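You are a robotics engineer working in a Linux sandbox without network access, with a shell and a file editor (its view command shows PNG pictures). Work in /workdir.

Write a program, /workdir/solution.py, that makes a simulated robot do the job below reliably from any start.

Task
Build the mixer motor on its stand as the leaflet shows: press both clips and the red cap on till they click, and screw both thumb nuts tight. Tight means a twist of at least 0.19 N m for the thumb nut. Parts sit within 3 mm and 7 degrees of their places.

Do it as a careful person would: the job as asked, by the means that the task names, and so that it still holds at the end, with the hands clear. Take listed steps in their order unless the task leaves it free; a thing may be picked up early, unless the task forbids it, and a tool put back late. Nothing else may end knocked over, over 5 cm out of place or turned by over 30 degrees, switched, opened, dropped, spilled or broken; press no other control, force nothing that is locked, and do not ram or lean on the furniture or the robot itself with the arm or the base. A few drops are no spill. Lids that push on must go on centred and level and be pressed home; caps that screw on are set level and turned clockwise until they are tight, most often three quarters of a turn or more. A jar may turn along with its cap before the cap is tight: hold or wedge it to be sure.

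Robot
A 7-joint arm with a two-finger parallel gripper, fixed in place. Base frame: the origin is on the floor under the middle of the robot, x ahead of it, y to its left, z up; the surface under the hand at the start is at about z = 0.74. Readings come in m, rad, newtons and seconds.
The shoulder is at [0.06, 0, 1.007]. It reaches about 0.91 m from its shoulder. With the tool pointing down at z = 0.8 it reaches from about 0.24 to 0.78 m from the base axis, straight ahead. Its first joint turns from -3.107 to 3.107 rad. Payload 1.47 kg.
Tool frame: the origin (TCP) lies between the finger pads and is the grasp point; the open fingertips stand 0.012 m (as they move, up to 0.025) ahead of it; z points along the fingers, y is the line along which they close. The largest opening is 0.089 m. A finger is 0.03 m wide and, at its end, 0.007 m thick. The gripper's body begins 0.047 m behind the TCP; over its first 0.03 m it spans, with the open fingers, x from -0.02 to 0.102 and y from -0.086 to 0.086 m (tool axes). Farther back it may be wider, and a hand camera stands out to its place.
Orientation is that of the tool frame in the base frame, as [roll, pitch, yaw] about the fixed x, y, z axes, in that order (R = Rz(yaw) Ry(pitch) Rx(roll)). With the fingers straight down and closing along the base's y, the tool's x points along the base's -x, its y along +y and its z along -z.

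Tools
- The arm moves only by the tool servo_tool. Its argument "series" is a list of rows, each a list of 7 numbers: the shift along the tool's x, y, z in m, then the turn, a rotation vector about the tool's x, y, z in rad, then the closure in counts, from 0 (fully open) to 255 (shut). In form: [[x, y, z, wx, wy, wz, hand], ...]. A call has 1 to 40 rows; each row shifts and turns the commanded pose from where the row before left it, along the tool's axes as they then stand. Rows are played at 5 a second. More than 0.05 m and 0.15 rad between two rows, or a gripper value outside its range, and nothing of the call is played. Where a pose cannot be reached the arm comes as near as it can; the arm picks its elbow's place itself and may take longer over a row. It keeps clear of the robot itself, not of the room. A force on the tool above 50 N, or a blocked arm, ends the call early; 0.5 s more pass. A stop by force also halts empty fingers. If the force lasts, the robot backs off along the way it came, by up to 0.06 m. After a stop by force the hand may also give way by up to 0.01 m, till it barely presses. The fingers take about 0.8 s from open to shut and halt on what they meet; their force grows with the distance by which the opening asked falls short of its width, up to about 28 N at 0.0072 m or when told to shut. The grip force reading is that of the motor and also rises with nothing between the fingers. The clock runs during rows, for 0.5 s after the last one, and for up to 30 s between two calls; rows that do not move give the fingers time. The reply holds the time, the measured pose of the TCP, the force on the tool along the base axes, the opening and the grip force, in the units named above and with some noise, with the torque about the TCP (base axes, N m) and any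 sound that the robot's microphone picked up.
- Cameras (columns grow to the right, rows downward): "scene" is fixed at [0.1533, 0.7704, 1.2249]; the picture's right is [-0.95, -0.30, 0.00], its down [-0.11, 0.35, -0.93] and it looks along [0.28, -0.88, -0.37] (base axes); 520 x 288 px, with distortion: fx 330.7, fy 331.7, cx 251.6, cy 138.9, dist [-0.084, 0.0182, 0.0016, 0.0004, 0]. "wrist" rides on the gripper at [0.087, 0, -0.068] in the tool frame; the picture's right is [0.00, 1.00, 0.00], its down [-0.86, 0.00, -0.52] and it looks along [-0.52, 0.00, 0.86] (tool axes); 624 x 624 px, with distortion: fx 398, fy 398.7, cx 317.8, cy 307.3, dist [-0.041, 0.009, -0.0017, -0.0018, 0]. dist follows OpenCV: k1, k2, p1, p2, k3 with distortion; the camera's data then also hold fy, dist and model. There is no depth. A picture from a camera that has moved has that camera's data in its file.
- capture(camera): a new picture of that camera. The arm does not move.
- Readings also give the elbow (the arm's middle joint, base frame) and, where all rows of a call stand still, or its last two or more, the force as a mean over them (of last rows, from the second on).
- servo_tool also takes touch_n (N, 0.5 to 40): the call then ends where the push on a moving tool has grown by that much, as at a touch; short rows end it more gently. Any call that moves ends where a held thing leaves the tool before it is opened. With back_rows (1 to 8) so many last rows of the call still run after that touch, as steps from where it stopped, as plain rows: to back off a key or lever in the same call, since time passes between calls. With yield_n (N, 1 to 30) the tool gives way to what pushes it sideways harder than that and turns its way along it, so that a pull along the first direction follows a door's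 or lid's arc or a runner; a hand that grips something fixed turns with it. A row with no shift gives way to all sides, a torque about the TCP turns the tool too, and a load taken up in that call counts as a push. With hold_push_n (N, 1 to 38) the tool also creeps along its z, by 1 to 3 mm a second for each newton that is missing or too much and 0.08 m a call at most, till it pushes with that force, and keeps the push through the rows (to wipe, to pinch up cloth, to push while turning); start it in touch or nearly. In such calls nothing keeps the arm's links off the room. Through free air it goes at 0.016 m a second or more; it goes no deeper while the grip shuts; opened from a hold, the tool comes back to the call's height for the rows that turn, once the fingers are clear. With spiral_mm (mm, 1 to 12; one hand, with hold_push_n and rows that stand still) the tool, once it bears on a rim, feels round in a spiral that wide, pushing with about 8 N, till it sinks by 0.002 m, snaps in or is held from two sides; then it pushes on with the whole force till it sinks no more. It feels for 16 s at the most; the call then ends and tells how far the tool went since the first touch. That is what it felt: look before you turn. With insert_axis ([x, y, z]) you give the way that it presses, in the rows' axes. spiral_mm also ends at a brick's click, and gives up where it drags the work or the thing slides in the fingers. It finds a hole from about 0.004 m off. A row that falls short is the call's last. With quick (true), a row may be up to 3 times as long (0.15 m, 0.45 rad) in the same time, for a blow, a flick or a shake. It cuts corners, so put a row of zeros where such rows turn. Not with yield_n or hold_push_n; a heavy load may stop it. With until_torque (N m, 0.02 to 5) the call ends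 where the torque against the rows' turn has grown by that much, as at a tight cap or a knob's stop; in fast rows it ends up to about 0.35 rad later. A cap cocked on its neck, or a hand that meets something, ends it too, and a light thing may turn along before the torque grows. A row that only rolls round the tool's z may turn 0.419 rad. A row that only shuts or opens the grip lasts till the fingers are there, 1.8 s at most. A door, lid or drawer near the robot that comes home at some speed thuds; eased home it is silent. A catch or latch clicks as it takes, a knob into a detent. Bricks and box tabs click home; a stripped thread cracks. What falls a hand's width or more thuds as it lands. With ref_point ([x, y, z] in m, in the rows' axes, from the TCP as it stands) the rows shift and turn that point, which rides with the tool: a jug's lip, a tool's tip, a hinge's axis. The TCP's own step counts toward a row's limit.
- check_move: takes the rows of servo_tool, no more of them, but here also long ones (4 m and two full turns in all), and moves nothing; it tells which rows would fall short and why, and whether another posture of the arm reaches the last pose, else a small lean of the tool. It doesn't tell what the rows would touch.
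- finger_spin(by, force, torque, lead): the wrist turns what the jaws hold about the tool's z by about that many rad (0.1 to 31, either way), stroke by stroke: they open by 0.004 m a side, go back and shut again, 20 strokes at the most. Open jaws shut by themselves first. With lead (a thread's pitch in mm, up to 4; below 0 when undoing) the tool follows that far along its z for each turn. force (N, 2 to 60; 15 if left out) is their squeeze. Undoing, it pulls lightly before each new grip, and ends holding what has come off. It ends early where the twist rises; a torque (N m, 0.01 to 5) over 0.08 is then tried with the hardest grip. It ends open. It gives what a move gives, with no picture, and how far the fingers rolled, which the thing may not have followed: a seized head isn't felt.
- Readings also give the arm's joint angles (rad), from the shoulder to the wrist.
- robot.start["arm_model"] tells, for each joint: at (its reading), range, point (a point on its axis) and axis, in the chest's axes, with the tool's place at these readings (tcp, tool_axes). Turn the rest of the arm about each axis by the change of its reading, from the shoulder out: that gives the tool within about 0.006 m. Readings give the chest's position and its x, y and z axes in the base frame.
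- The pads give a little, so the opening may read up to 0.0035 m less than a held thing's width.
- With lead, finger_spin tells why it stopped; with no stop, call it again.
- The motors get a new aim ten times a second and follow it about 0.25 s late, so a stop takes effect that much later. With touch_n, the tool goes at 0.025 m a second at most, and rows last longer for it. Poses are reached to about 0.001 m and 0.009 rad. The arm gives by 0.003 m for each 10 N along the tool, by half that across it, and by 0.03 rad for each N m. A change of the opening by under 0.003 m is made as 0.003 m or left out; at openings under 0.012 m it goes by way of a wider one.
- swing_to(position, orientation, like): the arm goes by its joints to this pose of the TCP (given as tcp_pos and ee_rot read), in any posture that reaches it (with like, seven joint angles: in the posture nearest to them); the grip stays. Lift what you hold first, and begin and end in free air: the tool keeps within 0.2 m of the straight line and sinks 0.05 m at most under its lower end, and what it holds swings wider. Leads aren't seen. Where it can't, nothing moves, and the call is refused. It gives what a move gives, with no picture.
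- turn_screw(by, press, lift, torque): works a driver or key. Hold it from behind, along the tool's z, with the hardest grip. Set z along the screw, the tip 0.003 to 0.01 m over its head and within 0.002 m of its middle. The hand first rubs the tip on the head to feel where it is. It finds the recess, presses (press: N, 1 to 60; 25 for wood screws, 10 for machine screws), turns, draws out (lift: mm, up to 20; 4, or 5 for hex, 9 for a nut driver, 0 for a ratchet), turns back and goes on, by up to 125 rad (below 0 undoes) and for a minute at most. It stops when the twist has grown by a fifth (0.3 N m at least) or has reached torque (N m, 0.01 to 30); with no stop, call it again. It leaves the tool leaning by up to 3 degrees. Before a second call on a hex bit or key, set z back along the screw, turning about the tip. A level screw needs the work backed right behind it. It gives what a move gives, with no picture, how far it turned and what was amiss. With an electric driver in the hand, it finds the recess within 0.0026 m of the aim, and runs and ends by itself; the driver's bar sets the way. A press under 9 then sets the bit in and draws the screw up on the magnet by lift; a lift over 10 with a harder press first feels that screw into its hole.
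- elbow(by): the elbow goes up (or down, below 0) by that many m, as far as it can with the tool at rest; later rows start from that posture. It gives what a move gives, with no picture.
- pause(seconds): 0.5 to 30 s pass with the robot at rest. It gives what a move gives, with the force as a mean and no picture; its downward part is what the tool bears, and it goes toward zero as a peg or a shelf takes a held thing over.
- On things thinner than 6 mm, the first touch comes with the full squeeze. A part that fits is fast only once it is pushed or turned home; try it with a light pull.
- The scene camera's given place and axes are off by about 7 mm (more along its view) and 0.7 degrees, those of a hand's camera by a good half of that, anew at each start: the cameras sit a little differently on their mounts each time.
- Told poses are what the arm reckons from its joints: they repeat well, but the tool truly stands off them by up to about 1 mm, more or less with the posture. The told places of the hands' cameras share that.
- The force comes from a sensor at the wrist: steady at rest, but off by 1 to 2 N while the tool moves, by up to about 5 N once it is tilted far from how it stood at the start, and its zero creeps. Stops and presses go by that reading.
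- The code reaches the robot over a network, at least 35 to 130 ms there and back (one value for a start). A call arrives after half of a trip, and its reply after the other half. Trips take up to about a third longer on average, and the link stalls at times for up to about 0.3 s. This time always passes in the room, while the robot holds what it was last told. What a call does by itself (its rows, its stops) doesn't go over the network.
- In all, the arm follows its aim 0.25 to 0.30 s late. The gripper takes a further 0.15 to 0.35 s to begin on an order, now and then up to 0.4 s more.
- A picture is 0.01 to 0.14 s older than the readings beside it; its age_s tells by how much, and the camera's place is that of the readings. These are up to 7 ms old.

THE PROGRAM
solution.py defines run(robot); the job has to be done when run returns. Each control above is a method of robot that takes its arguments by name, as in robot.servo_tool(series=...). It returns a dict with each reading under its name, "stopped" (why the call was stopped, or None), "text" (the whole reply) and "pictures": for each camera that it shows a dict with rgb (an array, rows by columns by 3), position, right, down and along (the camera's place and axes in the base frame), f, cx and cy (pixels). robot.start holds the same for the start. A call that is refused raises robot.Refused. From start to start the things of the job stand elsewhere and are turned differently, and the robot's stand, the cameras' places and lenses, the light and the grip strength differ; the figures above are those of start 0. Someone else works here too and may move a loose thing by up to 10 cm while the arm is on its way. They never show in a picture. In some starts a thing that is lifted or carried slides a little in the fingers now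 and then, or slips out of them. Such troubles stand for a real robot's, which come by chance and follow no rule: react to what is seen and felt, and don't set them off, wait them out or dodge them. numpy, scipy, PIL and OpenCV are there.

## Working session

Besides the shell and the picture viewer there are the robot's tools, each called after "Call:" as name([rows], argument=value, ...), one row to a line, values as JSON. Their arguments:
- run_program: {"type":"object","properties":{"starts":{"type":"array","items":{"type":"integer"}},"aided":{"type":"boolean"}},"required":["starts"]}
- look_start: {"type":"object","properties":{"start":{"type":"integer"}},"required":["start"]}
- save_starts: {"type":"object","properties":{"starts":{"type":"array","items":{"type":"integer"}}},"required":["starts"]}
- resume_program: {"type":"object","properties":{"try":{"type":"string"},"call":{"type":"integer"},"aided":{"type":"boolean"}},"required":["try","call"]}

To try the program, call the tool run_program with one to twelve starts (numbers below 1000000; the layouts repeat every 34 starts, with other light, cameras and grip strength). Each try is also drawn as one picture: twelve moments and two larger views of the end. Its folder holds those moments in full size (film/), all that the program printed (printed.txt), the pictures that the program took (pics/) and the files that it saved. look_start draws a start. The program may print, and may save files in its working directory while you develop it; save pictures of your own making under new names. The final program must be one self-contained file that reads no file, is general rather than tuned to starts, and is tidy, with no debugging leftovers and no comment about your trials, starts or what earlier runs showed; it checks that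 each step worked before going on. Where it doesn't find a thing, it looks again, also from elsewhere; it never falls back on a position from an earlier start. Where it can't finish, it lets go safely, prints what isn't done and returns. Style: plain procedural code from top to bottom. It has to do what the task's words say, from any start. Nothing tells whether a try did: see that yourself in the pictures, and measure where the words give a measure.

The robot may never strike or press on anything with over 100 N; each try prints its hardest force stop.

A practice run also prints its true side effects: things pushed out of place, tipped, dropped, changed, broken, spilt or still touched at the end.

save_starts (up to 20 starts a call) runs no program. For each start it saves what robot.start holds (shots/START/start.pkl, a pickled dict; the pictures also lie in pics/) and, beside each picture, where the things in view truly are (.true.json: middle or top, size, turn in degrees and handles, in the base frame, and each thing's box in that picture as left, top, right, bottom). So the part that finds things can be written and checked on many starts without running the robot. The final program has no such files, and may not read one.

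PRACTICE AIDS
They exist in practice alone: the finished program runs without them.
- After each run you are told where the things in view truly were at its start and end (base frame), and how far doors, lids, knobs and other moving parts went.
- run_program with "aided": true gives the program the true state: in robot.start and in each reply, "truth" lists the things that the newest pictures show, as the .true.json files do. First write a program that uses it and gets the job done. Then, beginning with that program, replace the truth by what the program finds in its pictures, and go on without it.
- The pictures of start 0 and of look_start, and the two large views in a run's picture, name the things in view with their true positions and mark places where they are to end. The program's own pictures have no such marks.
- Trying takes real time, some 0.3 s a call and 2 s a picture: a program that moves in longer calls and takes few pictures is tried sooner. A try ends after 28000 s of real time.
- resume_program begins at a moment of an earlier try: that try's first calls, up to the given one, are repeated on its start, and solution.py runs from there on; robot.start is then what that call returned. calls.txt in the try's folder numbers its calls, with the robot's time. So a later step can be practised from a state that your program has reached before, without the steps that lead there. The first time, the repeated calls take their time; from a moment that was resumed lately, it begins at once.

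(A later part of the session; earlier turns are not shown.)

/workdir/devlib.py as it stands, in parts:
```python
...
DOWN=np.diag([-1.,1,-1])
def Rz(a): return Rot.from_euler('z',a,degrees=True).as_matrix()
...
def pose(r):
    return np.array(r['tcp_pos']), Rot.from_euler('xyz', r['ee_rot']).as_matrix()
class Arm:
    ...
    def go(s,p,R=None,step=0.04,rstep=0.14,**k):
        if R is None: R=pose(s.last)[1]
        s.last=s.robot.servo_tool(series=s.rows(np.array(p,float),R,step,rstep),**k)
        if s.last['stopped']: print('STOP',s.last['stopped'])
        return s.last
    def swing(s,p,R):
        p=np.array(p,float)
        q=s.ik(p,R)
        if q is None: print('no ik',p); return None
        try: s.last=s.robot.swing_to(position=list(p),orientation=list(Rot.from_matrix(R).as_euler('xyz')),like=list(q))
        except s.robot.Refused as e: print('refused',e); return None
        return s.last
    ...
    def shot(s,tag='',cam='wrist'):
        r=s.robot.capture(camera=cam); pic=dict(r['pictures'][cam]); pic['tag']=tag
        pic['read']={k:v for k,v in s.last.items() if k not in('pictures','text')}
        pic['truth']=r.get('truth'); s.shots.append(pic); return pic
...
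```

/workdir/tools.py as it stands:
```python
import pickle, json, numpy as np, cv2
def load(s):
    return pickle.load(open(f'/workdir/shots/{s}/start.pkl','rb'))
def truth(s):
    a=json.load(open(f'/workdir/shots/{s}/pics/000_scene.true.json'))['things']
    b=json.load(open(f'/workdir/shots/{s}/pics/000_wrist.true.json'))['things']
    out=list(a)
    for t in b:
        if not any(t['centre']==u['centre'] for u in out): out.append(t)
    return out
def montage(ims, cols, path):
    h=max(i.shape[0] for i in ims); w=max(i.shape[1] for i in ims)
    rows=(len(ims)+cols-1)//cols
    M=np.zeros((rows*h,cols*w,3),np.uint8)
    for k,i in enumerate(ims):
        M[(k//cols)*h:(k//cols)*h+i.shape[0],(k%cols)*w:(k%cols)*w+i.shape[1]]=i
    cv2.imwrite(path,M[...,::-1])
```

View /workdir/tmp/a.png

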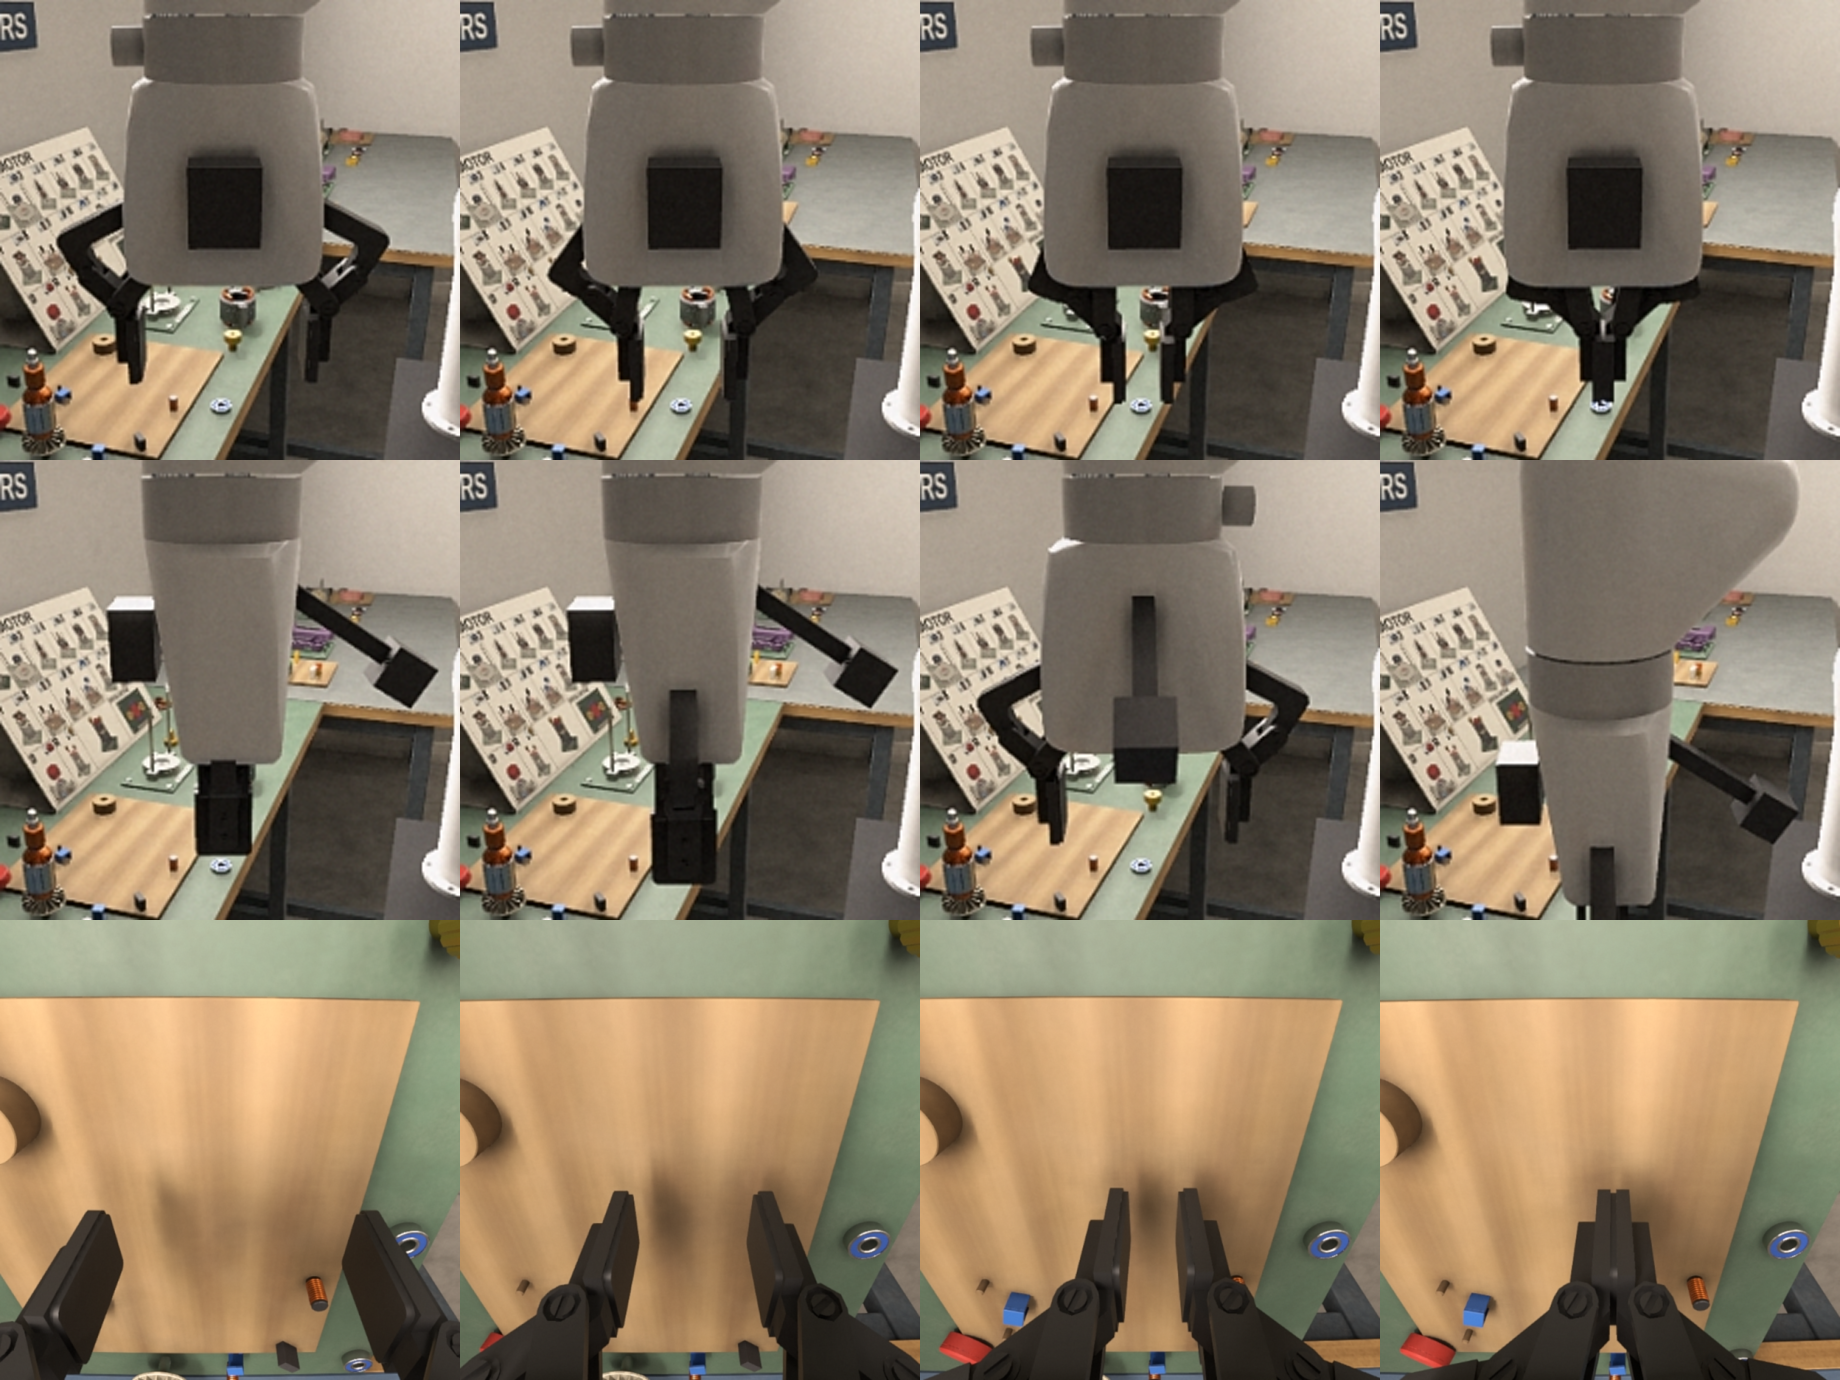

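View /workdir/tmp/b.png

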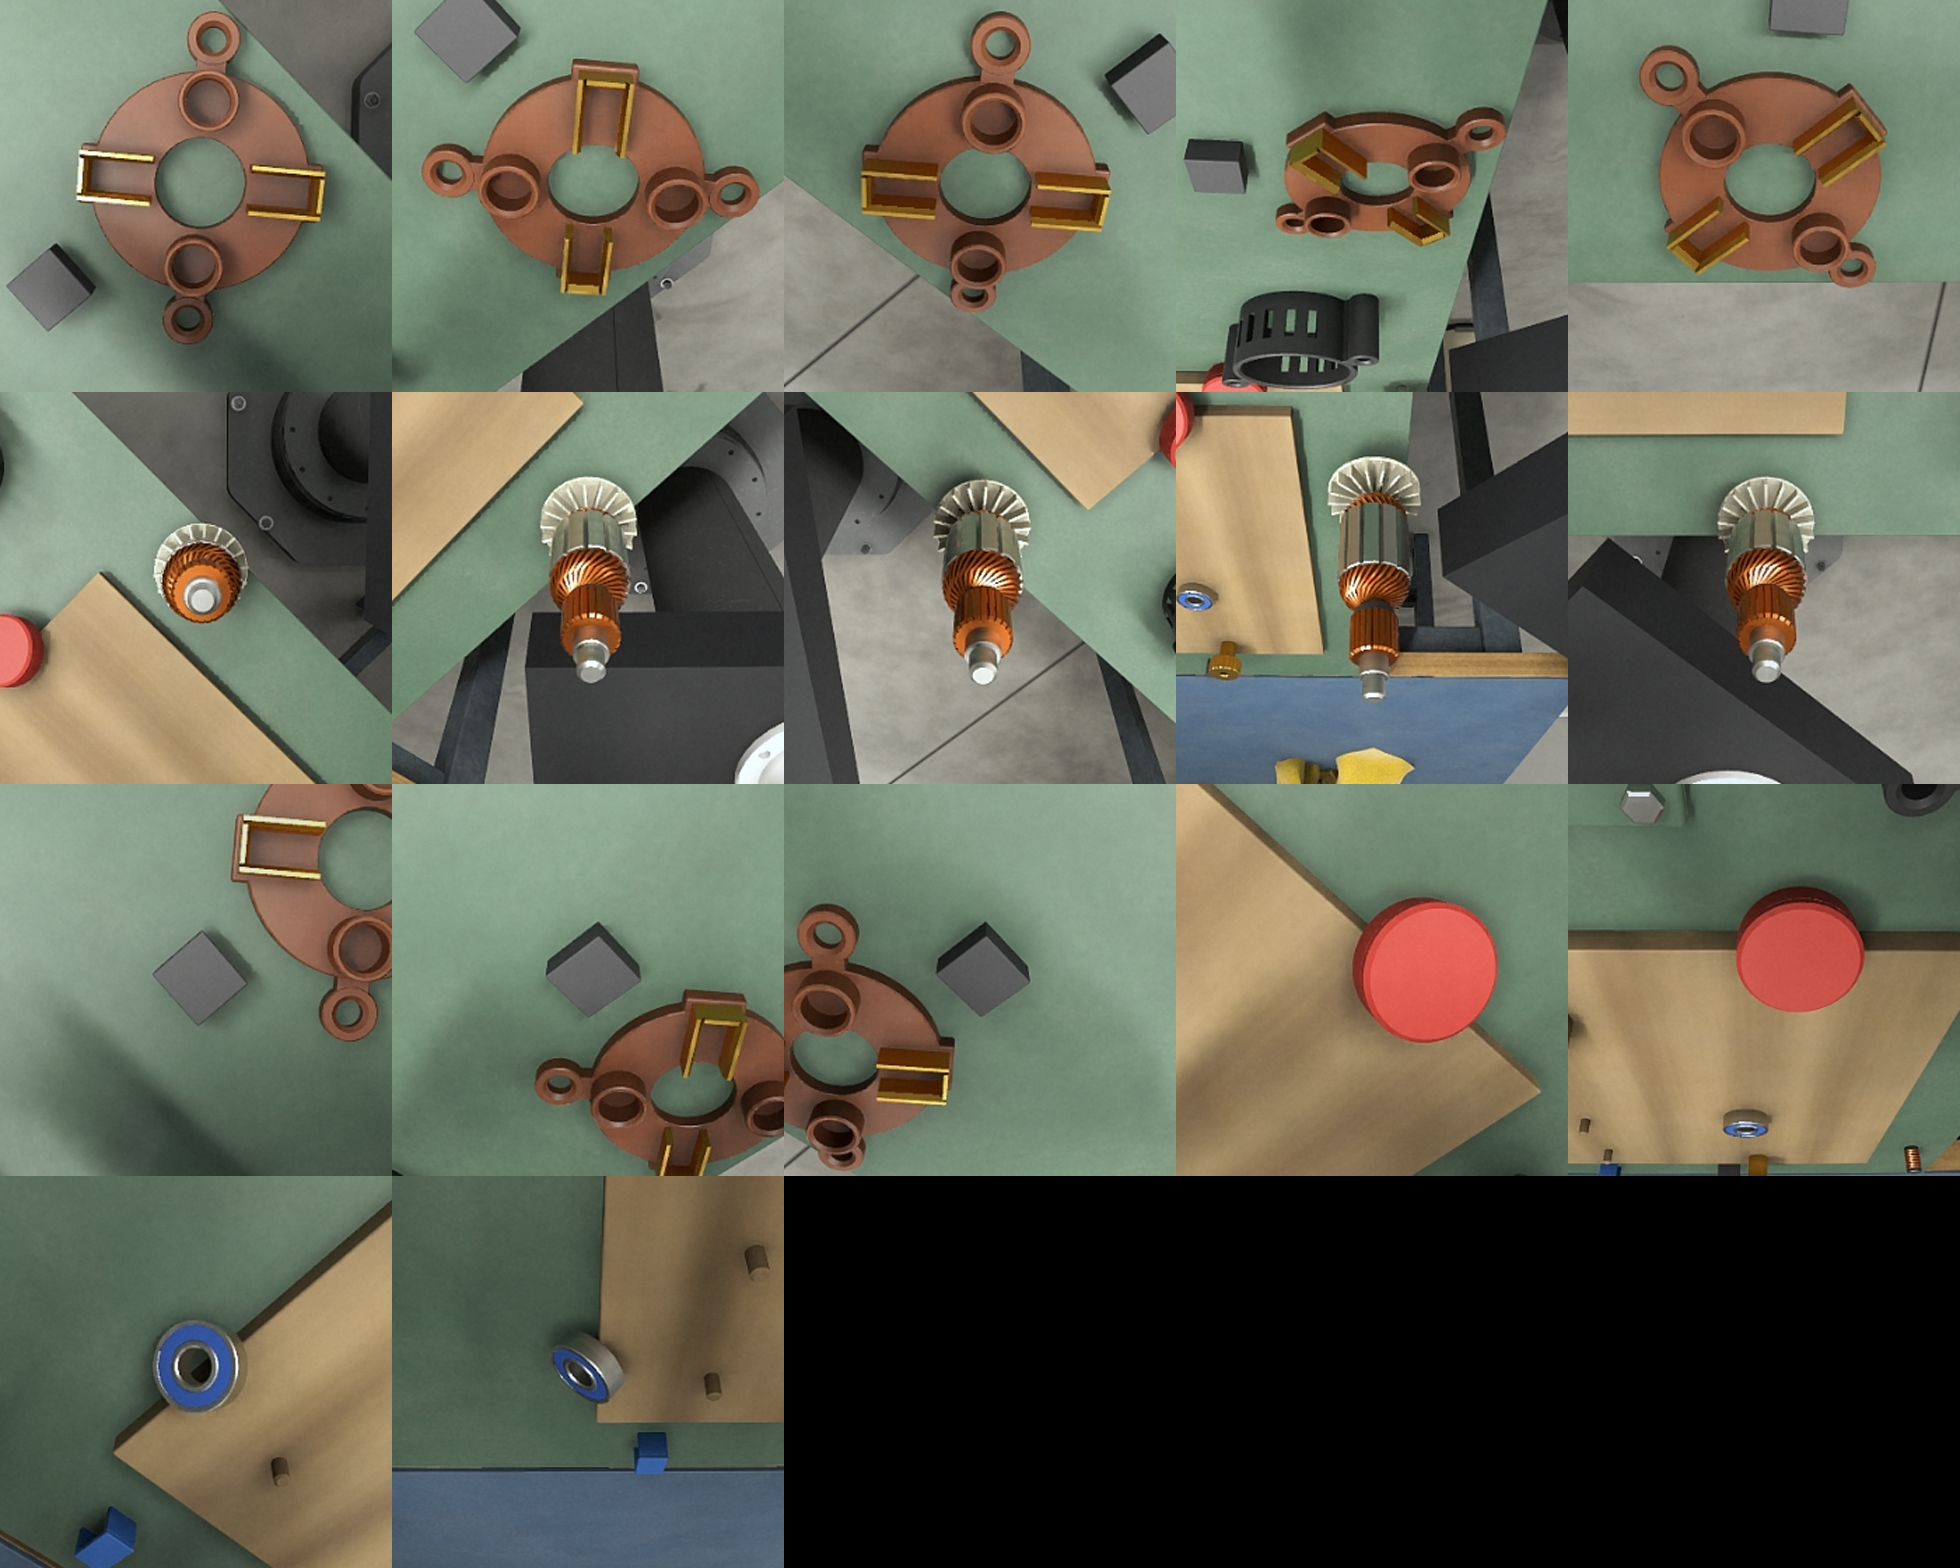

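```bash
cd /workdir
cat > cal_test.py <<'EOF'
from tools import *
from devlib import *
from scipy.optimize import least_squares
for s in range(0,34,3):
    d=load(s); p,R=pose(d); w=d['pictures']['wrist']; sc=d['pictures']['scene']
    print(s,np.round(R.T@(np.array(w['position'])-p),4),np.round(R.T@np.array(w['along']),4),np.round(R.T@np.array(w['right']),4),w['f'],w['fy'],w['cx'],w['cy'],w['dist'],w['rgb'].shape,sc['f'])
def calib(S):
    sift=cv2.SIFT_create(1500,contrastThreshold=0.02)
    F=[]
    for s in S:
        g=cv2.cvtColor(s['rgb'],cv2.COLOR_RGB2GRAY)
        k,d=sift.detectAndCompute(g,None)
        K=np.array([[s['f'],0,s['cx']],[0,s['fy'],s['cy']],[0,0,1]])
        uv=np.array([x.pt for x in k])-0.25+OFF
        n=cv2.undistortPoints(uv[:,None],K,np.array(s['dist'],float))[:,0]
        F.append((np.c_[n,np.ones(len(n))],d,np.array(s['position']),np.array([s['right'],s['down'],s['along']]).T))
    bf=cv2.BFMatcher(); A=[]
    for i in range(len(S)):
        for j in range(i):
            if not 0.04<np.linalg.norm(F[i][2]-F[j][2])<0.4: continue
            for m,n in bf.knnMatch(F[i][1],F[j][1],k=2):
                if m.distance<0.75*n.distance: A.append(np.r_[i,j,F[i][0][m.queryIdx],F[j][0][m.trainIdx]])
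    A=np.array(A); I=A[:,0].astype(int);J=A[:,1].astype(int)
    P=np.array([f[2] for f in F]);Rs=np.array([f[3] for f in F])
    def res(x):
        Pc=P+Rs@x[:3]*1e-3; Rc=Rs@Rot.from_rotvec(x[3:]*1e-3).as_matrix()
        a=np.einsum('nij,nj->ni',Rc[I],A[:,2:5]);b=np.einsum('nij,nj->ni',Rc[J],A[:,5:8])
        t=Pc[J]-Pc[I]
        return 400*np.einsum('ni,ni->n',np.cross(a,b),t)/np.sqrt((np.cross(a,t)**2).sum(1)+(np.cross(b,t)**2).sum(1))
    x=np.zeros(6)
    for sc in (5,2,0.7,0.4):
        r=least_squares(res,x,loss='cauchy',f_scale=sc); x=r.x
    e=np.abs(res(x)); print(len(A),(e<1).sum(),np.median(e[e<1.5]),np.round(x,2), np.round(np.sqrt(np.diag(np.linalg.inv(r.jac.T@r.jac)))*0.4,2))
    return x
if __name__=='__main__':
  for OFF in (0,):
    S=pickle.load(open('runs/005_start0/shots.pkl','rb'))
    calib(S); calib(S[:11]); calib(S[:7]); calib(S[11:])
    S=pickle.load(open('runs/006_start1/shots.pkl','rb'))
    calib(S); calib(S[:5]); calib(S[5:10])
EOF
python3 cal_test.py
```

```text
0 [ 0.0868 -0.0004 -0.0684] [-5.184e-01  6.000e-04  8.552e-01] [ 7.e-04  1.e+00 -3.e-04] 398.0 398.7 317.8 307.3 [-0.041   0.009  -0.0017 -0.0018  0.    ] (624, 624, 3) 330.7
3 [ 0.0863 -0.0004 -0.0688] [-5.163e-01 -1.000e-04  8.564e-01] [-5.e-04  1.e+00 -1.e-04] 398.0 398.7 317.8 307.3 [-0.041   0.009  -0.0017 -0.0018  0.    ] (624, 624, 3) 318.0
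6 [ 0.0861  0.0001 -0.0684] [-5.154e-01  1.000e-04  8.570e-01] [0.0023 1.     0.0013] 398.0 398.7 317.8 307.3 [-0.041   0.009  -0.0017 -0.0018  0.    ] (624, 624, 3) 292.9
9 [ 0.0866 -0.0006 -0.0682] [-5.179e-01  4.000e-04  8.554e-01] [-6.e-04  1.e+00 -9.e-04] 398.0 398.7 317.8 307.3 [-0.041   0.009  -0.0017 -0.0018  0.    ] (624, 624, 3) 357.3
12 [ 0.0869  0.0002 -0.0688] [-5.171e-01 -8.000e-04  8.559e-01] [0.    1.    0.001] 398.0 398.7 317.8 307.3 [-0.041   0.009  -0.0017 -0.0018  0.    ] (624, 624, 3) 314.3
15 [ 0.0864  0.0003 -0.0684] [-0.5167  0.0015  0.8562] [ 1.1e-03  1.0e+00 -9.0e-04] 398.0 398.7 317.8 307.3 [-0.041   0.009  -0.0017 -0.0018  0.    ] (624, 624, 3) 337.8
18 [ 0.0867  0.0009 -0.0685] [-0.5184 -0.0011  0.8552] [6.0e-04 1.0e+00 1.6e-03] 398.0 398.7 317.8 307.3 [-0.041   0.009  -0.0017 -0.0018  0.    ] (624, 624, 3) 305.6
21 [ 0.0871  0.0001 -0.0683] [-0.5164  0.0012  0.8563] [ 1.4e-03  1.0e+00 -8.0e-04] 398.0 398.7 317.8 307.3 [-0.041   0.009  -0.0017 -0.0018  0.    ] (624, 624, 3) 311.3
24 [ 0.0861 -0.0004 -0.0686] [-5.174e-01  8.000e-04  8.558e-01] [0.0013 1.     0.    ] 398.0 398.7 317.8 307.3 [-0.041   0.009  -0.0017 -0.0018  0.    ] (624, 624, 3) 305.0
27 [ 0.0867  0.0005 -0.0683] [-5.177e-01  4.000e-04  8.556e-01] [1.9e-03 1.0e+00 7.0e-04] 398.0 398.7 317.8 307.3 [-0.041   0.009  -0.0017 -0.0018  0.    ] (624, 624, 3) 371.6
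30 [ 0.086   0.0001 -0.0685] [-5.163e-01 -4.000e-04  8.565e-01] [-0.e+00  1.e+00  4.e-04] 398.0 398.7 317.8 307.3 [-0.041   0.009  -0.0017 -0.0018  0.    ] (624, 624, 3) 371.6
33 [ 0.0867 -0.0006 -0.0683] [-5.179e-01  4.000e-04  8.555e-01] [1.2e-03 1.0e+00 3.0e-04] 398.0 398.7 317.8 307.3 [-0.041   0.009  -0.0017 -0.0018  0.    ] (624, 624, 3) 303.7
25395 7712 0.3766935912716315 [-0.25 -0.92  1.19  8.66  6.58 -2.48] [0.03 0.04 0.07 0.13 0.09 0.16]
10357 5123 0.36712611936604117 [-0.32 -0.82  1.02  8.92  6.85 -2.99] [0.06 0.05 0.21 0.16 0.2  0.48]
3416 1779 0.2966597551508076 [ 102.66 -156.26   51.43    5.9  -192.71  332.2 ] [13.36 25.66 25.66  0.28 22.45 37.6 ]
7642 1610 0.4031489013964359 [-0.3  -1.69  2.2   7.43  6.15 -0.71] [0.04 0.13 0.31 0.32 0.15 0.32]
3911 415 0.3369463586799342 [-1.16  1.13  2.88 -6.23  4.21  0.72] [0.05 0.11 0.28 0.45 0.27 0.53]
335 23 0.43672460688498116 [  46.51  -87.41   54.42 -514.13 -266.42  258.66] [0.25 0.33 0.72 0.6  1.37 1.65]
421 64 0.5414438529337859 [  -8.38  -11.54 -479.07  -23.44   13.78  -34.14] [ 1.04  1.26 27.25  1.52  1.18  2.18]
```

```bash
cd /workdir; python3 -c "
from tools import *
from devlib import *
for f in ('runs/005_start0/shots.pkl','runs/006_start1/shots.pkl','runs/006_start0/shots.pkl'):
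  S=pickle.load(open(f,'rb')); O=[]
  for w in S:
    if w['rgb'].shape[0]!=624: continue
    p,R=pose(w['read']); Rc=np.array([w['right'],w['down'],w['along']]).T
    O.append(np.r_[R.T@(np.array(w['position'])-p),Rot.from_matrix(R.T@Rc@np.array([[0,1,0],[-0.8557,0,-0.5175],[-0.5175,0,0.8557]])).as_rotvec()]*1e3)
  O=np.array(O); print(np.round(O[:8],2)); print(O.mean(0).round(2),O.std(0).round(2))
"; grep -E "touch|rest" runs/006_start0/printed.txt | grep -v STOP| cut -c1-70
```

```text
[[ 8.732e+01  3.000e-02 -6.783e+01  4.200e-01  2.700e-01 -7.100e-01]
 [ 8.710e+01  1.400e-01 -6.880e+01  1.860e+00  2.100e-01 -7.100e-01]
 [ 8.655e+01  6.000e-02 -6.837e+01  1.000e+00  2.310e+00 -1.110e+00]
 [ 8.616e+01  4.100e-01 -6.747e+01  4.800e-01  7.800e-01 -3.500e-01]
 [ 8.634e+01  3.100e-01 -6.740e+01 -6.000e-02  3.200e-01 -1.140e+00]
 [ 8.630e+01 -7.000e-02 -6.750e+01  7.600e-01  1.610e+00 -2.300e-01]
 [ 8.719e+01 -6.500e-01 -6.803e+01 -1.990e+00 -3.700e-01 -4.900e-01]
 [ 8.702e+01 -4.400e-01 -6.835e+01  1.800e+00 -1.160e+00 -1.410e+00]]
[ 86.52   0.16 -67.91   0.21   0.55  -1.  ] [0.47 0.5  0.54 1.46 1.38 0.61]
[[ 86.48   0.4  -68.43  -1.68  -0.48   0.5 ]
 [ 85.66  -0.23 -67.87   0.3    0.7    0.57]
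 [ 87.04  -0.72 -67.63   0.69   0.78   1.33]
 [ 85.61   0.49 -67.24   0.61  -1.28   0.74]
 [ 86.27  -1.08 -67.9    0.58   0.2    1.03]
 [ 86.16   0.46 -68.42  -0.71   0.98  -0.5 ]
 [ 86.22  -0.12 -68.21   1.81   0.76   0.09]
 [ 86.5   -0.51 -68.4    1.22   2.02  -0.32]]
[ 86.18  -0.13 -68.01   0.41   0.55   0.27] [0.46 0.56 0.31 0.81 0.81 0.45]
[[ 8.694e+01  2.800e-01 -6.827e+01  8.500e-01 -2.500e-01 -9.200e-01]
 [ 8.674e+01  5.000e-02 -6.833e+01  1.210e+00 -7.500e-01 -1.790e+00]
 [ 8.673e+01  1.600e-01 -6.781e+01  1.450e+00  2.000e-01 -1.590e+00]
 [ 8.724e+01  6.000e-02 -6.833e+01  7.300e-01 -4.000e-01 -2.130e+00]
 [ 8.726e+01  5.000e-01 -6.824e+01  1.900e+00  3.400e-01 -1.790e+00]
 [ 8.676e+01  2.700e-01 -6.837e+01  3.000e-01  1.060e+00 -1.530e+00]
 [ 8.686e+01  6.400e-01 -6.857e+01  2.020e+00  1.060e+00 -3.600e-01]
 [ 8.727e+01 -1.800e-01 -6.815e+01 -0.000e+00 -2.800e-01 -1.490e+00]]
[ 8.698e+01  2.100e-01 -6.827e+01  1.020e+00  6.000e-02 -1.510e+00] [0.21 0.23 0.2  0.65 0.61 0.52]
touch 0 41.5 [0.4815, 0.0201, 0.7613] [3.141, 0.0, -1.569] F [0.2, -0.
  rest 42.6 [0.4801, 0.0201, 0.7613] [-3.14, -0.001, -1.569] F [-0.1, 
touch 40 49.6 [0.4801, 0.0203, 0.7665] [-3.141, -0.002, -1.569] F [0.1
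  rest 50.7 [0.4801, 0.0203, 0.7665] [-3.141, -0.002, -1.569] F [0.0, 
touch 80 56.6 [0.4803, 0.02, 0.7697] [-3.141, -0.002, -1.569] F [-0.1,
  rest 57.8 [0.4803, 0.02, 0.7698] [-3.14, -0.002, -1.569] F [-0.2, -0
touch 120 63.2 [0.4799, 0.0204, 0.7721] [-3.14, -0.002, -1.569] F [0.0
  rest 64.4 [0.4799, 0.0204, 0.7722] [-3.14, -0.002, -1.569] F [-0.1, 
touch 160 69.6 [0.4801, 0.0196, 0.7736] [-3.141, -0.003, -1.569] F [0.
  rest 70.7 [0.48, 0.0196, 0.7736] [-3.141, -0.003, -1.569] F [0.0, -0
touch 200 76.5 [0.4802, 0.0199, 0.7739] [3.141, 0.002, -1.572] F [0.2,
  rest 77.6 [0.4802, 0.0199, 0.7739] [3.141, 0.002, -1.572] F [0.1, 0.
touch 220 83.3 [0.4798, 0.0199, 0.7743] [3.14, -0.004, -1.569] F [0.0,
  rest 84.4 [0.4798, 0.0199, 0.7743] [3.14, -0.004, -1.569] F [0.1, 0.
touch 240 89.6 [0.48, 0.0198, 0.7736] [3.14, 0.005, -1.569] F [0.0, -0
  rest 90.7 [0.4801, 0.0198, 0.7736] [3.14, 0.005, -1.569] F [0.0, -0.
touch 255 96.1 [0.4805, 0.0202, 0.7732] [-3.138, 0.0, -1.569] F [0.2, 
  rest 97.2 [0.4804, 0.0201, 0.7732] [-3.138, 0.0, -1.569] F [0.2, -0.
```

```bash
cd /workdir; cat > solution.py <<'EOF'
import sys; sys.path.insert(0,'/workdir')
from devlib import *
import time
def run(robot):
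    a=Arm(robot)
    M=np.array([[0,1,0],[-0.8557,0,-0.5175],[-0.5175,0,0.8557]])
    def err(tag,p,R):
        pp,RR=pose(a.last)
        print(tag,a.last['time_s'],np.round((pp-p)*1e3,1),np.round(Rot.from_matrix(RR@R.T).as_rotvec()*1e3,1),a.last['joint angles'],round(time.time()-t0,1))
    def cam(tag):
        w=a.shot(); p,R=pose(a.last); Rc=np.array([w['right'],w['down'],w['along']]).T
        print('   cam',np.round(np.r_[R.T@(np.array(w['position'])-p),Rot.from_matrix(R.T@Rc@M.T.T).as_rotvec()]*1e3,1),w['age_s'],round(time.time()-t0,1))
    t0=time.time()
    R=Rz(90)@DOWN; p=np.array([0.48,0.02,0.90])
    a.swing(p,R); err('swing',p,R); cam(''); cam('')
    for i in range(2):
        a.last=robot.pause(seconds=0.5); err('pause',p,R); cam('')
    for i in range(3):
        a.last=robot.servo_tool(series=[[0]*7]); err('still',p,R)
    cam('')
    print('relative to commanded')
    pc=p.copy()
    for d in ([0,0,-0.03],[0.0003,0,0],[0.0003,0,0],[0.0003,0,0],[0.0003,0,0],[-0.0003,0,0],[-0.0003,0,0],[0,0.0005,0],[0,0.0005,0],[0,-0.0005,0],[0,0,-0.002],[0,0,-0.002],[0,0,-0.01],[0.02,0,0],[-0.02,0,0]):
        pc=pc+d
        a.last=robot.servo_tool(series=[list(R.T@d)+[0,0,0,0]]); err(str(d),pc,R)
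        if np.linalg.norm(d)>0.005:
            a.last=robot.pause(seconds=0.5); err('   pause',pc,R)
    print('closed loop')
    for k in range(3):
        p=p+[0.02,0.03,-0.01]
        for i in range(4):
            a.go(p,R); err('go',p,R)
        cam('')
    print(robot.check_move(series=[[0,0,0.01,0,0,0,0],[0.5,0,0,0,0,0,0]]))
EOF
```

```text
(no output)
```

Call:
run_program(starts=[0])

```text
start 0: the program ran to its end; ended at 40 s after 46 calls; force stops 0; side effects: none; picture: runs/007_start0/film.png
truly, at the start (base frame, m): motor bearing middle [0.367, 0.229, 0.744], turned 9.0 degrees; motor bearing middle [0.373, 0.073, 0.744], turned 116.0 degrees; mixer armature middle [0.539, 0.228, 0.81], turned -50.0 degrees; air baffle middle [0.523, -0.403, 0.755], turned 84.0 degrees; wound stator middle [0.424, -0.182, 0.767], turned 118.0 degrees; insulating collar middle [0.421, -0.349, 0.749], turned 85.0 degrees; brush plate middle [0.693, -0.489, 0.746], turned 102.0 degrees; motor brush middle [0.436, 0.188, 0.757], turned -133.0 degrees; copper choke middle [0.427, 0.103, 0.758], turned -145.0 degrees; motor brush middle [0.664, 0.102, 0.748], turned 82.0 degrees; copper choke middle [0.479, 0.238, 0.749], turned -103.0 degrees; bearing bridge middle [0.539, -0.496, 0.757], turned 7.0 degrees; brush clip middle [0.477, 0.213, 0.749], turned -86.0 degrees; thumb nut middle [0.404, -0.086, 0.754], turned 43.0 degrees; brush clip middle [0.572, 0.126, 0.755], turned 74.0 degrees; thumb nut middle [0.585, -0.296, 0.754], turned -134.0 degrees
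truly, at the end (base frame, m): motor bearing middle [0.367, 0.229, 0.744], turned 9.0 degrees; motor bearing middle [0.373, 0.073, 0.744], turned 116.0 degrees; mixer armature middle [0.539, 0.228, 0.81], turned -50.0 degrees; air baffle middle [0.523, -0.403, 0.755], turned 84.0 degrees; wound stator middle [0.424, -0.182, 0.767], turned 118.0 degrees; insulating collar middle [0.421, -0.349, 0.749], turned 85.0 degrees; brush plate middle [0.693, -0.489, 0.746], turned 102.0 degrees; motor brush middle [0.436, 0.188, 0.757], turned -133.0 degrees; copper choke middle [0.427, 0.103, 0.758], turned -145.0 degrees; motor brush middle [0.664, 0.102, 0.748], turned 82.0 degrees; copper choke middle [0.479, 0.238, 0.749], turned -103.0 degrees; bearing bridge middle [0.539, -0.496, 0.757], turned 7.0 degrees; brush clip middle [0.477, 0.213, 0.749], turned -86.0 degrees; thumb nut middle [0.404, -0.086, 0.754], turned 43.0 degrees; brush clip middle [0.572, 0.126, 0.755], turned 74.0 degrees; thumb nut middle [0.585, -0.296, 0.754], turned -134.0 degrees
.0005, 0] 19.9 [-0.2  0.3 -0.3] [-0.  -0.6 -0.2] [0.157, -0.021, -0.106, 2.368, -0.003, 0.796, 1.623] 23.7
[0, -0.0005, 0] 20.8 [ 0.1 -0.3  0. ] [-0.  -0.6 -0.2] [0.155, -0.021, -0.108, 2.367, -0.003, 0.796, 1.621] 24.3
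[0, 0, -0.002] 21.6 [ 0.4 -0.5 -0.2] [-0.  -0.6 -0.2] [0.155, -0.016, -0.106, 2.368, -0.002, 0.789, 1.62] 24.9
[0, 0, -0.002] 22.5 [ 0.4 -0.5 -0.2] [-0.  -0.6 -0.2] [0.155, -0.012, -0.106, 2.37, -0.002, 0.784, 1.62] 26.0
[0, 0, -0.01] 23.4 [-0.4  0.4 -0.1] [-0.  -0.6 -0.2] [0.155, 0.005, -0.106, 2.382, 0.002, 0.754, 1.62] 26.7
   pause 24.6 [-0.2  0.1 -0.1] [-0.  -0.6 -0.2] [0.155, 0.007, -0.106, 2.382, 0.002, 0.752, 1.618] 27.4
[0.02, 0, 0] 25.4 [-0.4  0.   0. ] [ 0.   1.6 -2.2] [0.152, 0.066, -0.106, 2.309, 0.01, 0.768, 1.609] 27.9
   pause 26.6 [-0.7  0.1  0. ] [-0.  -0.6 -0.2] [0.154, 0.065, -0.106, 2.311, 0.01, 0.766, 1.611] 28.6
[-0.02, 0, 0] 27.4 [0.3 0.5 0. ] [-0.  -1.6 -0.2] [0.155, 0.005, -0.105, 2.384, 0.002, 0.75, 1.62] 29.1
   pause 28.5 [0.5 0.3 0. ] [-0.  -0.6 -0.2] [0.154, 0.007, -0.105, 2.381, 0.002, 0.754, 1.62] 30.3
closed loop
go 29.6 [0.2 0.  0.4] [-0.  -0.6 -0.2] [0.185, 0.01, -0.072, 2.264, 0.0, 0.867, 1.684] 31.0
go 30.5 [-0.7 -0.2 -0.7] [-0.  -0.6 -0.2] [0.185, 0.01, -0.072, 2.267, 0.002, 0.864, 1.682] 31.6
go 31.3 [0.4 0.  0.3] [-0.  -0.6 -0.2] [0.185, 0.01, -0.072, 2.262, 0.002, 0.867, 1.682] 32.2
go 32.2 [-0.5 -0.4  0.1] [-0.  -0.6 -0.2] [0.185, 0.009, -0.072, 2.267, 0.002, 0.867, 1.682] 32.8
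   cam [ 86.8   0.2 -68.5   0.3   0.4  -0.9] 0.117 34.4
go 33.2 [ 0.   0.4 -0.3] [-2.   1.6 -2.2] [0.215, 0.103, -0.042, 2.185, 0.005, 0.857, 1.742] 35.0
go 34.0 [-0.4  0.1 -0.3] [-0.  -0.6 -0.2] [0.215, 0.099, -0.044, 2.189, 0.007, 0.853, 1.74] 36.1
go 34.9 [ 1.  -0.3  0.1] [-0.  -0.6 -2.2] [0.213, 0.103, -0.044, 2.183, 0.007, 0.855, 1.737] 36.6
go 35.8 [-0.7  0.3 -0.4] [ 0.  -0.6  8.8] [0.215, 0.099, -0.042, 2.189, 0.005, 0.853, 1.731] 37.3
   cam [ 87.   -0.1 -68.6   0.2   0.   -1. ] 0.108 38.8
go 36.8 [0.5 0.  0.6] [-2.   1.6 -2.2] [0.129, 0.195, 0.099, 2.093, -0.026, 0.855, 1.817] 39.4
go 37.6 [ 0.3 -0.1  0.6] [-0.  -0.6 -0.2] [0.129, 0.195, 0.099, 2.094, -0.024, 0.853, 1.813] 39.9
go 38.5 [-0.6 -0.3 -0.3] [-0.  -0.6 -0.2] [0.129, 0.194, 0.099, 2.1, -0.024, 0.85, 1.813] 40.5
go 39.4 [ 0.3 -0.2 -0.3] [-0.  -0.6 -0.2] [0.129, 0.195, 0.099, 2.096, -0.024, 0.852, 1.815] 41.6
   cam [ 87.    0.1 -68.3  -0.1  -0.   -0.8] 0.11 43.0
{'stopped': None, 'text': 'every row is in reach', 'every row is in reach': '', 'pictures': {}}
```

```bash
cd /workdir; cat runs/007_start0/printed.txt | head -52 | cut -c1-170
```

```text
swing 5.5 [ 0.  -0.7  0.1] [-2.   3.6 -4.2] [0.155, -0.075, -0.108, 2.328, -0.012, 0.892, 1.628] 4.3
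   cam [ 86.7  -0.1 -68.4   1.2  -0.4  -3.2] 0.108 6.7
   cam [ 86.6  -0.2 -68.4   1.3  -0.2  -3.8] 0.124 8.3
pause 6.9 [ 0.  -0.4  0.2] [-2.   3.6 -2.2] [0.157, -0.075, -0.108, 2.328, -0.012, 0.892, 1.628] 9.1
   cam [ 86.8  -0.  -68.4   1.5  -0.2  -2.2] 0.115 10.8
pause 8.2 [ 0.  -0.4  0.2] [-2.   3.6 -2.2] [0.157, -0.075, -0.108, 2.328, -0.012, 0.892, 1.628] 11.7
   cam [ 86.8  -0.  -68.4   1.5  -0.2  -2.2] 0.095 13.5
still 9.2 [ 0.  -0.4  0.2] [-2.   3.6 -2.2] [0.157, -0.075, -0.108, 2.328, -0.012, 0.892, 1.628] 14.2
still 10.1 [ 0.  -0.4  0.2] [-2.   3.6 -2.2] [0.157, -0.075, -0.108, 2.328, -0.012, 0.892, 1.628] 14.9
still 10.9 [ 0.  -0.4  0.2] [-2.   3.6 -2.2] [0.157, -0.075, -0.108, 2.328, -0.012, 0.892, 1.628] 15.5
   cam [ 86.8  -0.  -68.4   1.5  -0.2  -2.2] 0.116 17.3
relative to commanded
[0, 0, -0.03] 11.9 [-0.9 -0.4 -0.2] [ 0.   3.6 -0.2] [0.155, -0.024, -0.108, 2.37, -0.003, 0.799, 1.62] 17.8
   pause 13.1 [-0.2  0.  -0.4] [-0.  -0.6 -0.2] [0.155, -0.024, -0.108, 2.37, -0.003, 0.794, 1.621] 18.4
[0.0003, 0, 0] 13.9 [-0.5  0.  -0.4] [-0.  -0.6 -0.2] [0.155, -0.024, -0.108, 2.37, -0.003, 0.794, 1.621] 18.9
[0.0003, 0, 0] 14.8 [ 0.4  0.1 -0.2] [-0.  -0.6 -0.2] [0.155, -0.021, -0.106, 2.367, -0.002, 0.796, 1.621] 19.5
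[0.0003, 0, 0] 15.6 [-0.1  0.  -0.3] [-0.  -0.6 -0.2] [0.155, -0.021, -0.108, 2.367, -0.003, 0.796, 1.621] 20.0
[0.0003, 0, 0] 16.5 [-0.3  0.  -0.3] [-0.  -0.6 -0.2] [0.155, -0.021, -0.108, 2.367, -0.003, 0.796, 1.621] 20.7
[-0.0003, 0, 0] 17.4 [-0.   0.1 -0.3] [-0.  -0.6 -0.2] [0.155, -0.021, -0.106, 2.367, -0.003, 0.796, 1.621] 21.9
[-0.0003, 0, 0] 18.2 [ 0.3  0.1 -0.3] [-0.  -0.6 -0.2] [0.155, -0.021, -0.106, 2.367, -0.003, 0.796, 1.621] 22.5
[0, 0.0005, 0] 19.1 [ 0.3 -0.4 -0.3] [-0.  -0.6 -0.2] [0.155, -0.021, -0.108, 2.367, -0.002, 0.796, 1.621] 23.1
[0, 0.0005, 0] 19.9 [-0.2  0.3 -0.3] [-0.  -0.6 -0.2] [0.157, -0.021, -0.106, 2.368, -0.003, 0.796, 1.623] 23.7
[0, -0.0005, 0] 20.8 [ 0.1 -0.3  0. ] [-0.  -0.6 -0.2] [0.155, -0.021, -0.108, 2.367, -0.003, 0.796, 1.621] 24.3
[0, 0, -0.002] 21.6 [ 0.4 -0.5 -0.2] [-0.  -0.6 -0.2] [0.155, -0.016, -0.106, 2.368, -0.002, 0.789, 1.62] 24.9
[0, 0, -0.002] 22.5 [ 0.4 -0.5 -0.2] [-0.  -0.6 -0.2] [0.155, -0.012, -0.106, 2.37, -0.002, 0.784, 1.62] 26.0
[0, 0, -0.01] 23.4 [-0.4  0.4 -0.1] [-0.  -0.6 -0.2] [0.155, 0.005, -0.106, 2.382, 0.002, 0.754, 1.62] 26.7
   pause 24.6 [-0.2  0.1 -0.1] [-0.  -0.6 -0.2] [0.155, 0.007, -0.106, 2.382, 0.002, 0.752, 1.618] 27.4
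[0.02, 0, 0] 25.4 [-0.4  0.   0. ] [ 0.   1.6 -2.2] [0.152, 0.066, -0.106, 2.309, 0.01, 0.768, 1.609] 27.9
   pause 26.6 [-0.7  0.1  0. ] [-0.  -0.6 -0.2] [0.154, 0.065, -0.106, 2.311, 0.01, 0.766, 1.611] 28.6
[-0.02, 0, 0] 27.4 [0.3 0.5 0. ] [-0.  -1.6 -0.2] [0.155, 0.005, -0.105, 2.384, 0.002, 0.75, 1.62] 29.1
   pause 28.5 [0.5 0.3 0. ] [-0.  -0.6 -0.2] [0.154, 0.007, -0.105, 2.381, 0.002, 0.754, 1.62] 30.3
closed loop
go 29.6 [0.2 0.  0.4] [-0.  -0.6 -0.2] [0.185, 0.01, -0.072, 2.264, 0.0, 0.867, 1.684] 31.0
go 30.5 [-0.7 -0.2 -0.7] [-0.  -0.6 -0.2] [0.185, 0.01, -0.072, 2.267, 0.002, 0.864, 1.682] 31.6
go 31.3 [0.4 0.  0.3] [-0.  -0.6 -0.2] [0.185, 0.01, -0.072, 2.262, 0.002, 0.867, 1.682] 32.2
go 32.2 [-0.5 -0.4  0.1] [-0.  -0.6 -0.2] [0.185, 0.009, -0.072, 2.267, 0.002, 0.867, 1.682] 32.8
   cam [ 86.8   0.2 -68.5   0.3   0.4  -0.9] 0.117 34.4
go 33.2 [ 0.   0.4 -0.3] [-2.   1.6 -2.2] [0.215, 0.103, -0.042, 2.185, 0.005, 0.857, 1.742] 35.0
go 34.0 [-0.4  0.1 -0.3] [-0.  -0.6 -0.2] [0.215, 0.099, -0.044, 2.189, 0.007, 0.853, 1.74] 36.1
go 34.9 [ 1.  -0.3  0.1] [-0.  -0.6 -2.2] [0.213, 0.103, -0.044, 2.183, 0.007, 0.855, 1.737] 36.6
go 35.8 [-0.7  0.3 -0.4] [ 0.  -0.6  8.8] [0.215, 0.099, -0.042, 2.189, 0.005, 0.853, 1.731] 37.3
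   cam [ 87.   -0.1 -68.6   0.2   0.   -1. ] 0.108 38.8
go 36.8 [0.5 0.  0.6] [-2.   1.6 -2.2] [0.129, 0.195, 0.099, 2.093, -0.026, 0.855, 1.817] 39.4
go 37.6 [ 0.3 -0.1  0.6] [-0.  -0.6 -0.2] [0.129, 0.195, 0.099, 2.094, -0.024, 0.853, 1.813] 39.9
go 38.5 [-0.6 -0.3 -0.3] [-0.  -0.6 -0.2] [0.129, 0.194, 0.099, 2.1, -0.024, 0.85, 1.813] 40.5
go 39.4 [ 0.3 -0.2 -0.3] [-0.  -0.6 -0.2] [0.129, 0.195, 0.099, 2.096, -0.024, 0.852, 1.815] 41.6
   cam [ 87.    0.1 -68.3  -0.1  -0.   -0.8] 0.11 43.0
{'stopped': None, 'text': 'every row is in reach', 'every row is in reach': '', 'pictures': {}}
```

```bash
cd /workdir; ls -la --time-style=full-iso runs/006_start0/ runs/006_start1/ | grep -E 'pkl|solution|printed'
```

```text
-rw-r--r-- 1 agent agent     7578 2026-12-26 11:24:27.598056818 +0000 printed.txt
-rw-r--r-- 1 agent agent 14126438 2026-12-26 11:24:29.843033719 +0000 shots.pkl
-rw-r--r-- 1 agent agent     1824 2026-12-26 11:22:38.742041196 +0000 solution.py
-rw-r--r-- 1 agent agent        0 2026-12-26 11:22:40.074578887 +0000 printed.txt
-rw-r--r-- 1 agent agent 19876563 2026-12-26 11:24:29.239033697 +0000 shots.pkl
-rw-r--r-- 1 agent agent     1824 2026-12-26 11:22:39.503394531 +0000 solution.py
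```

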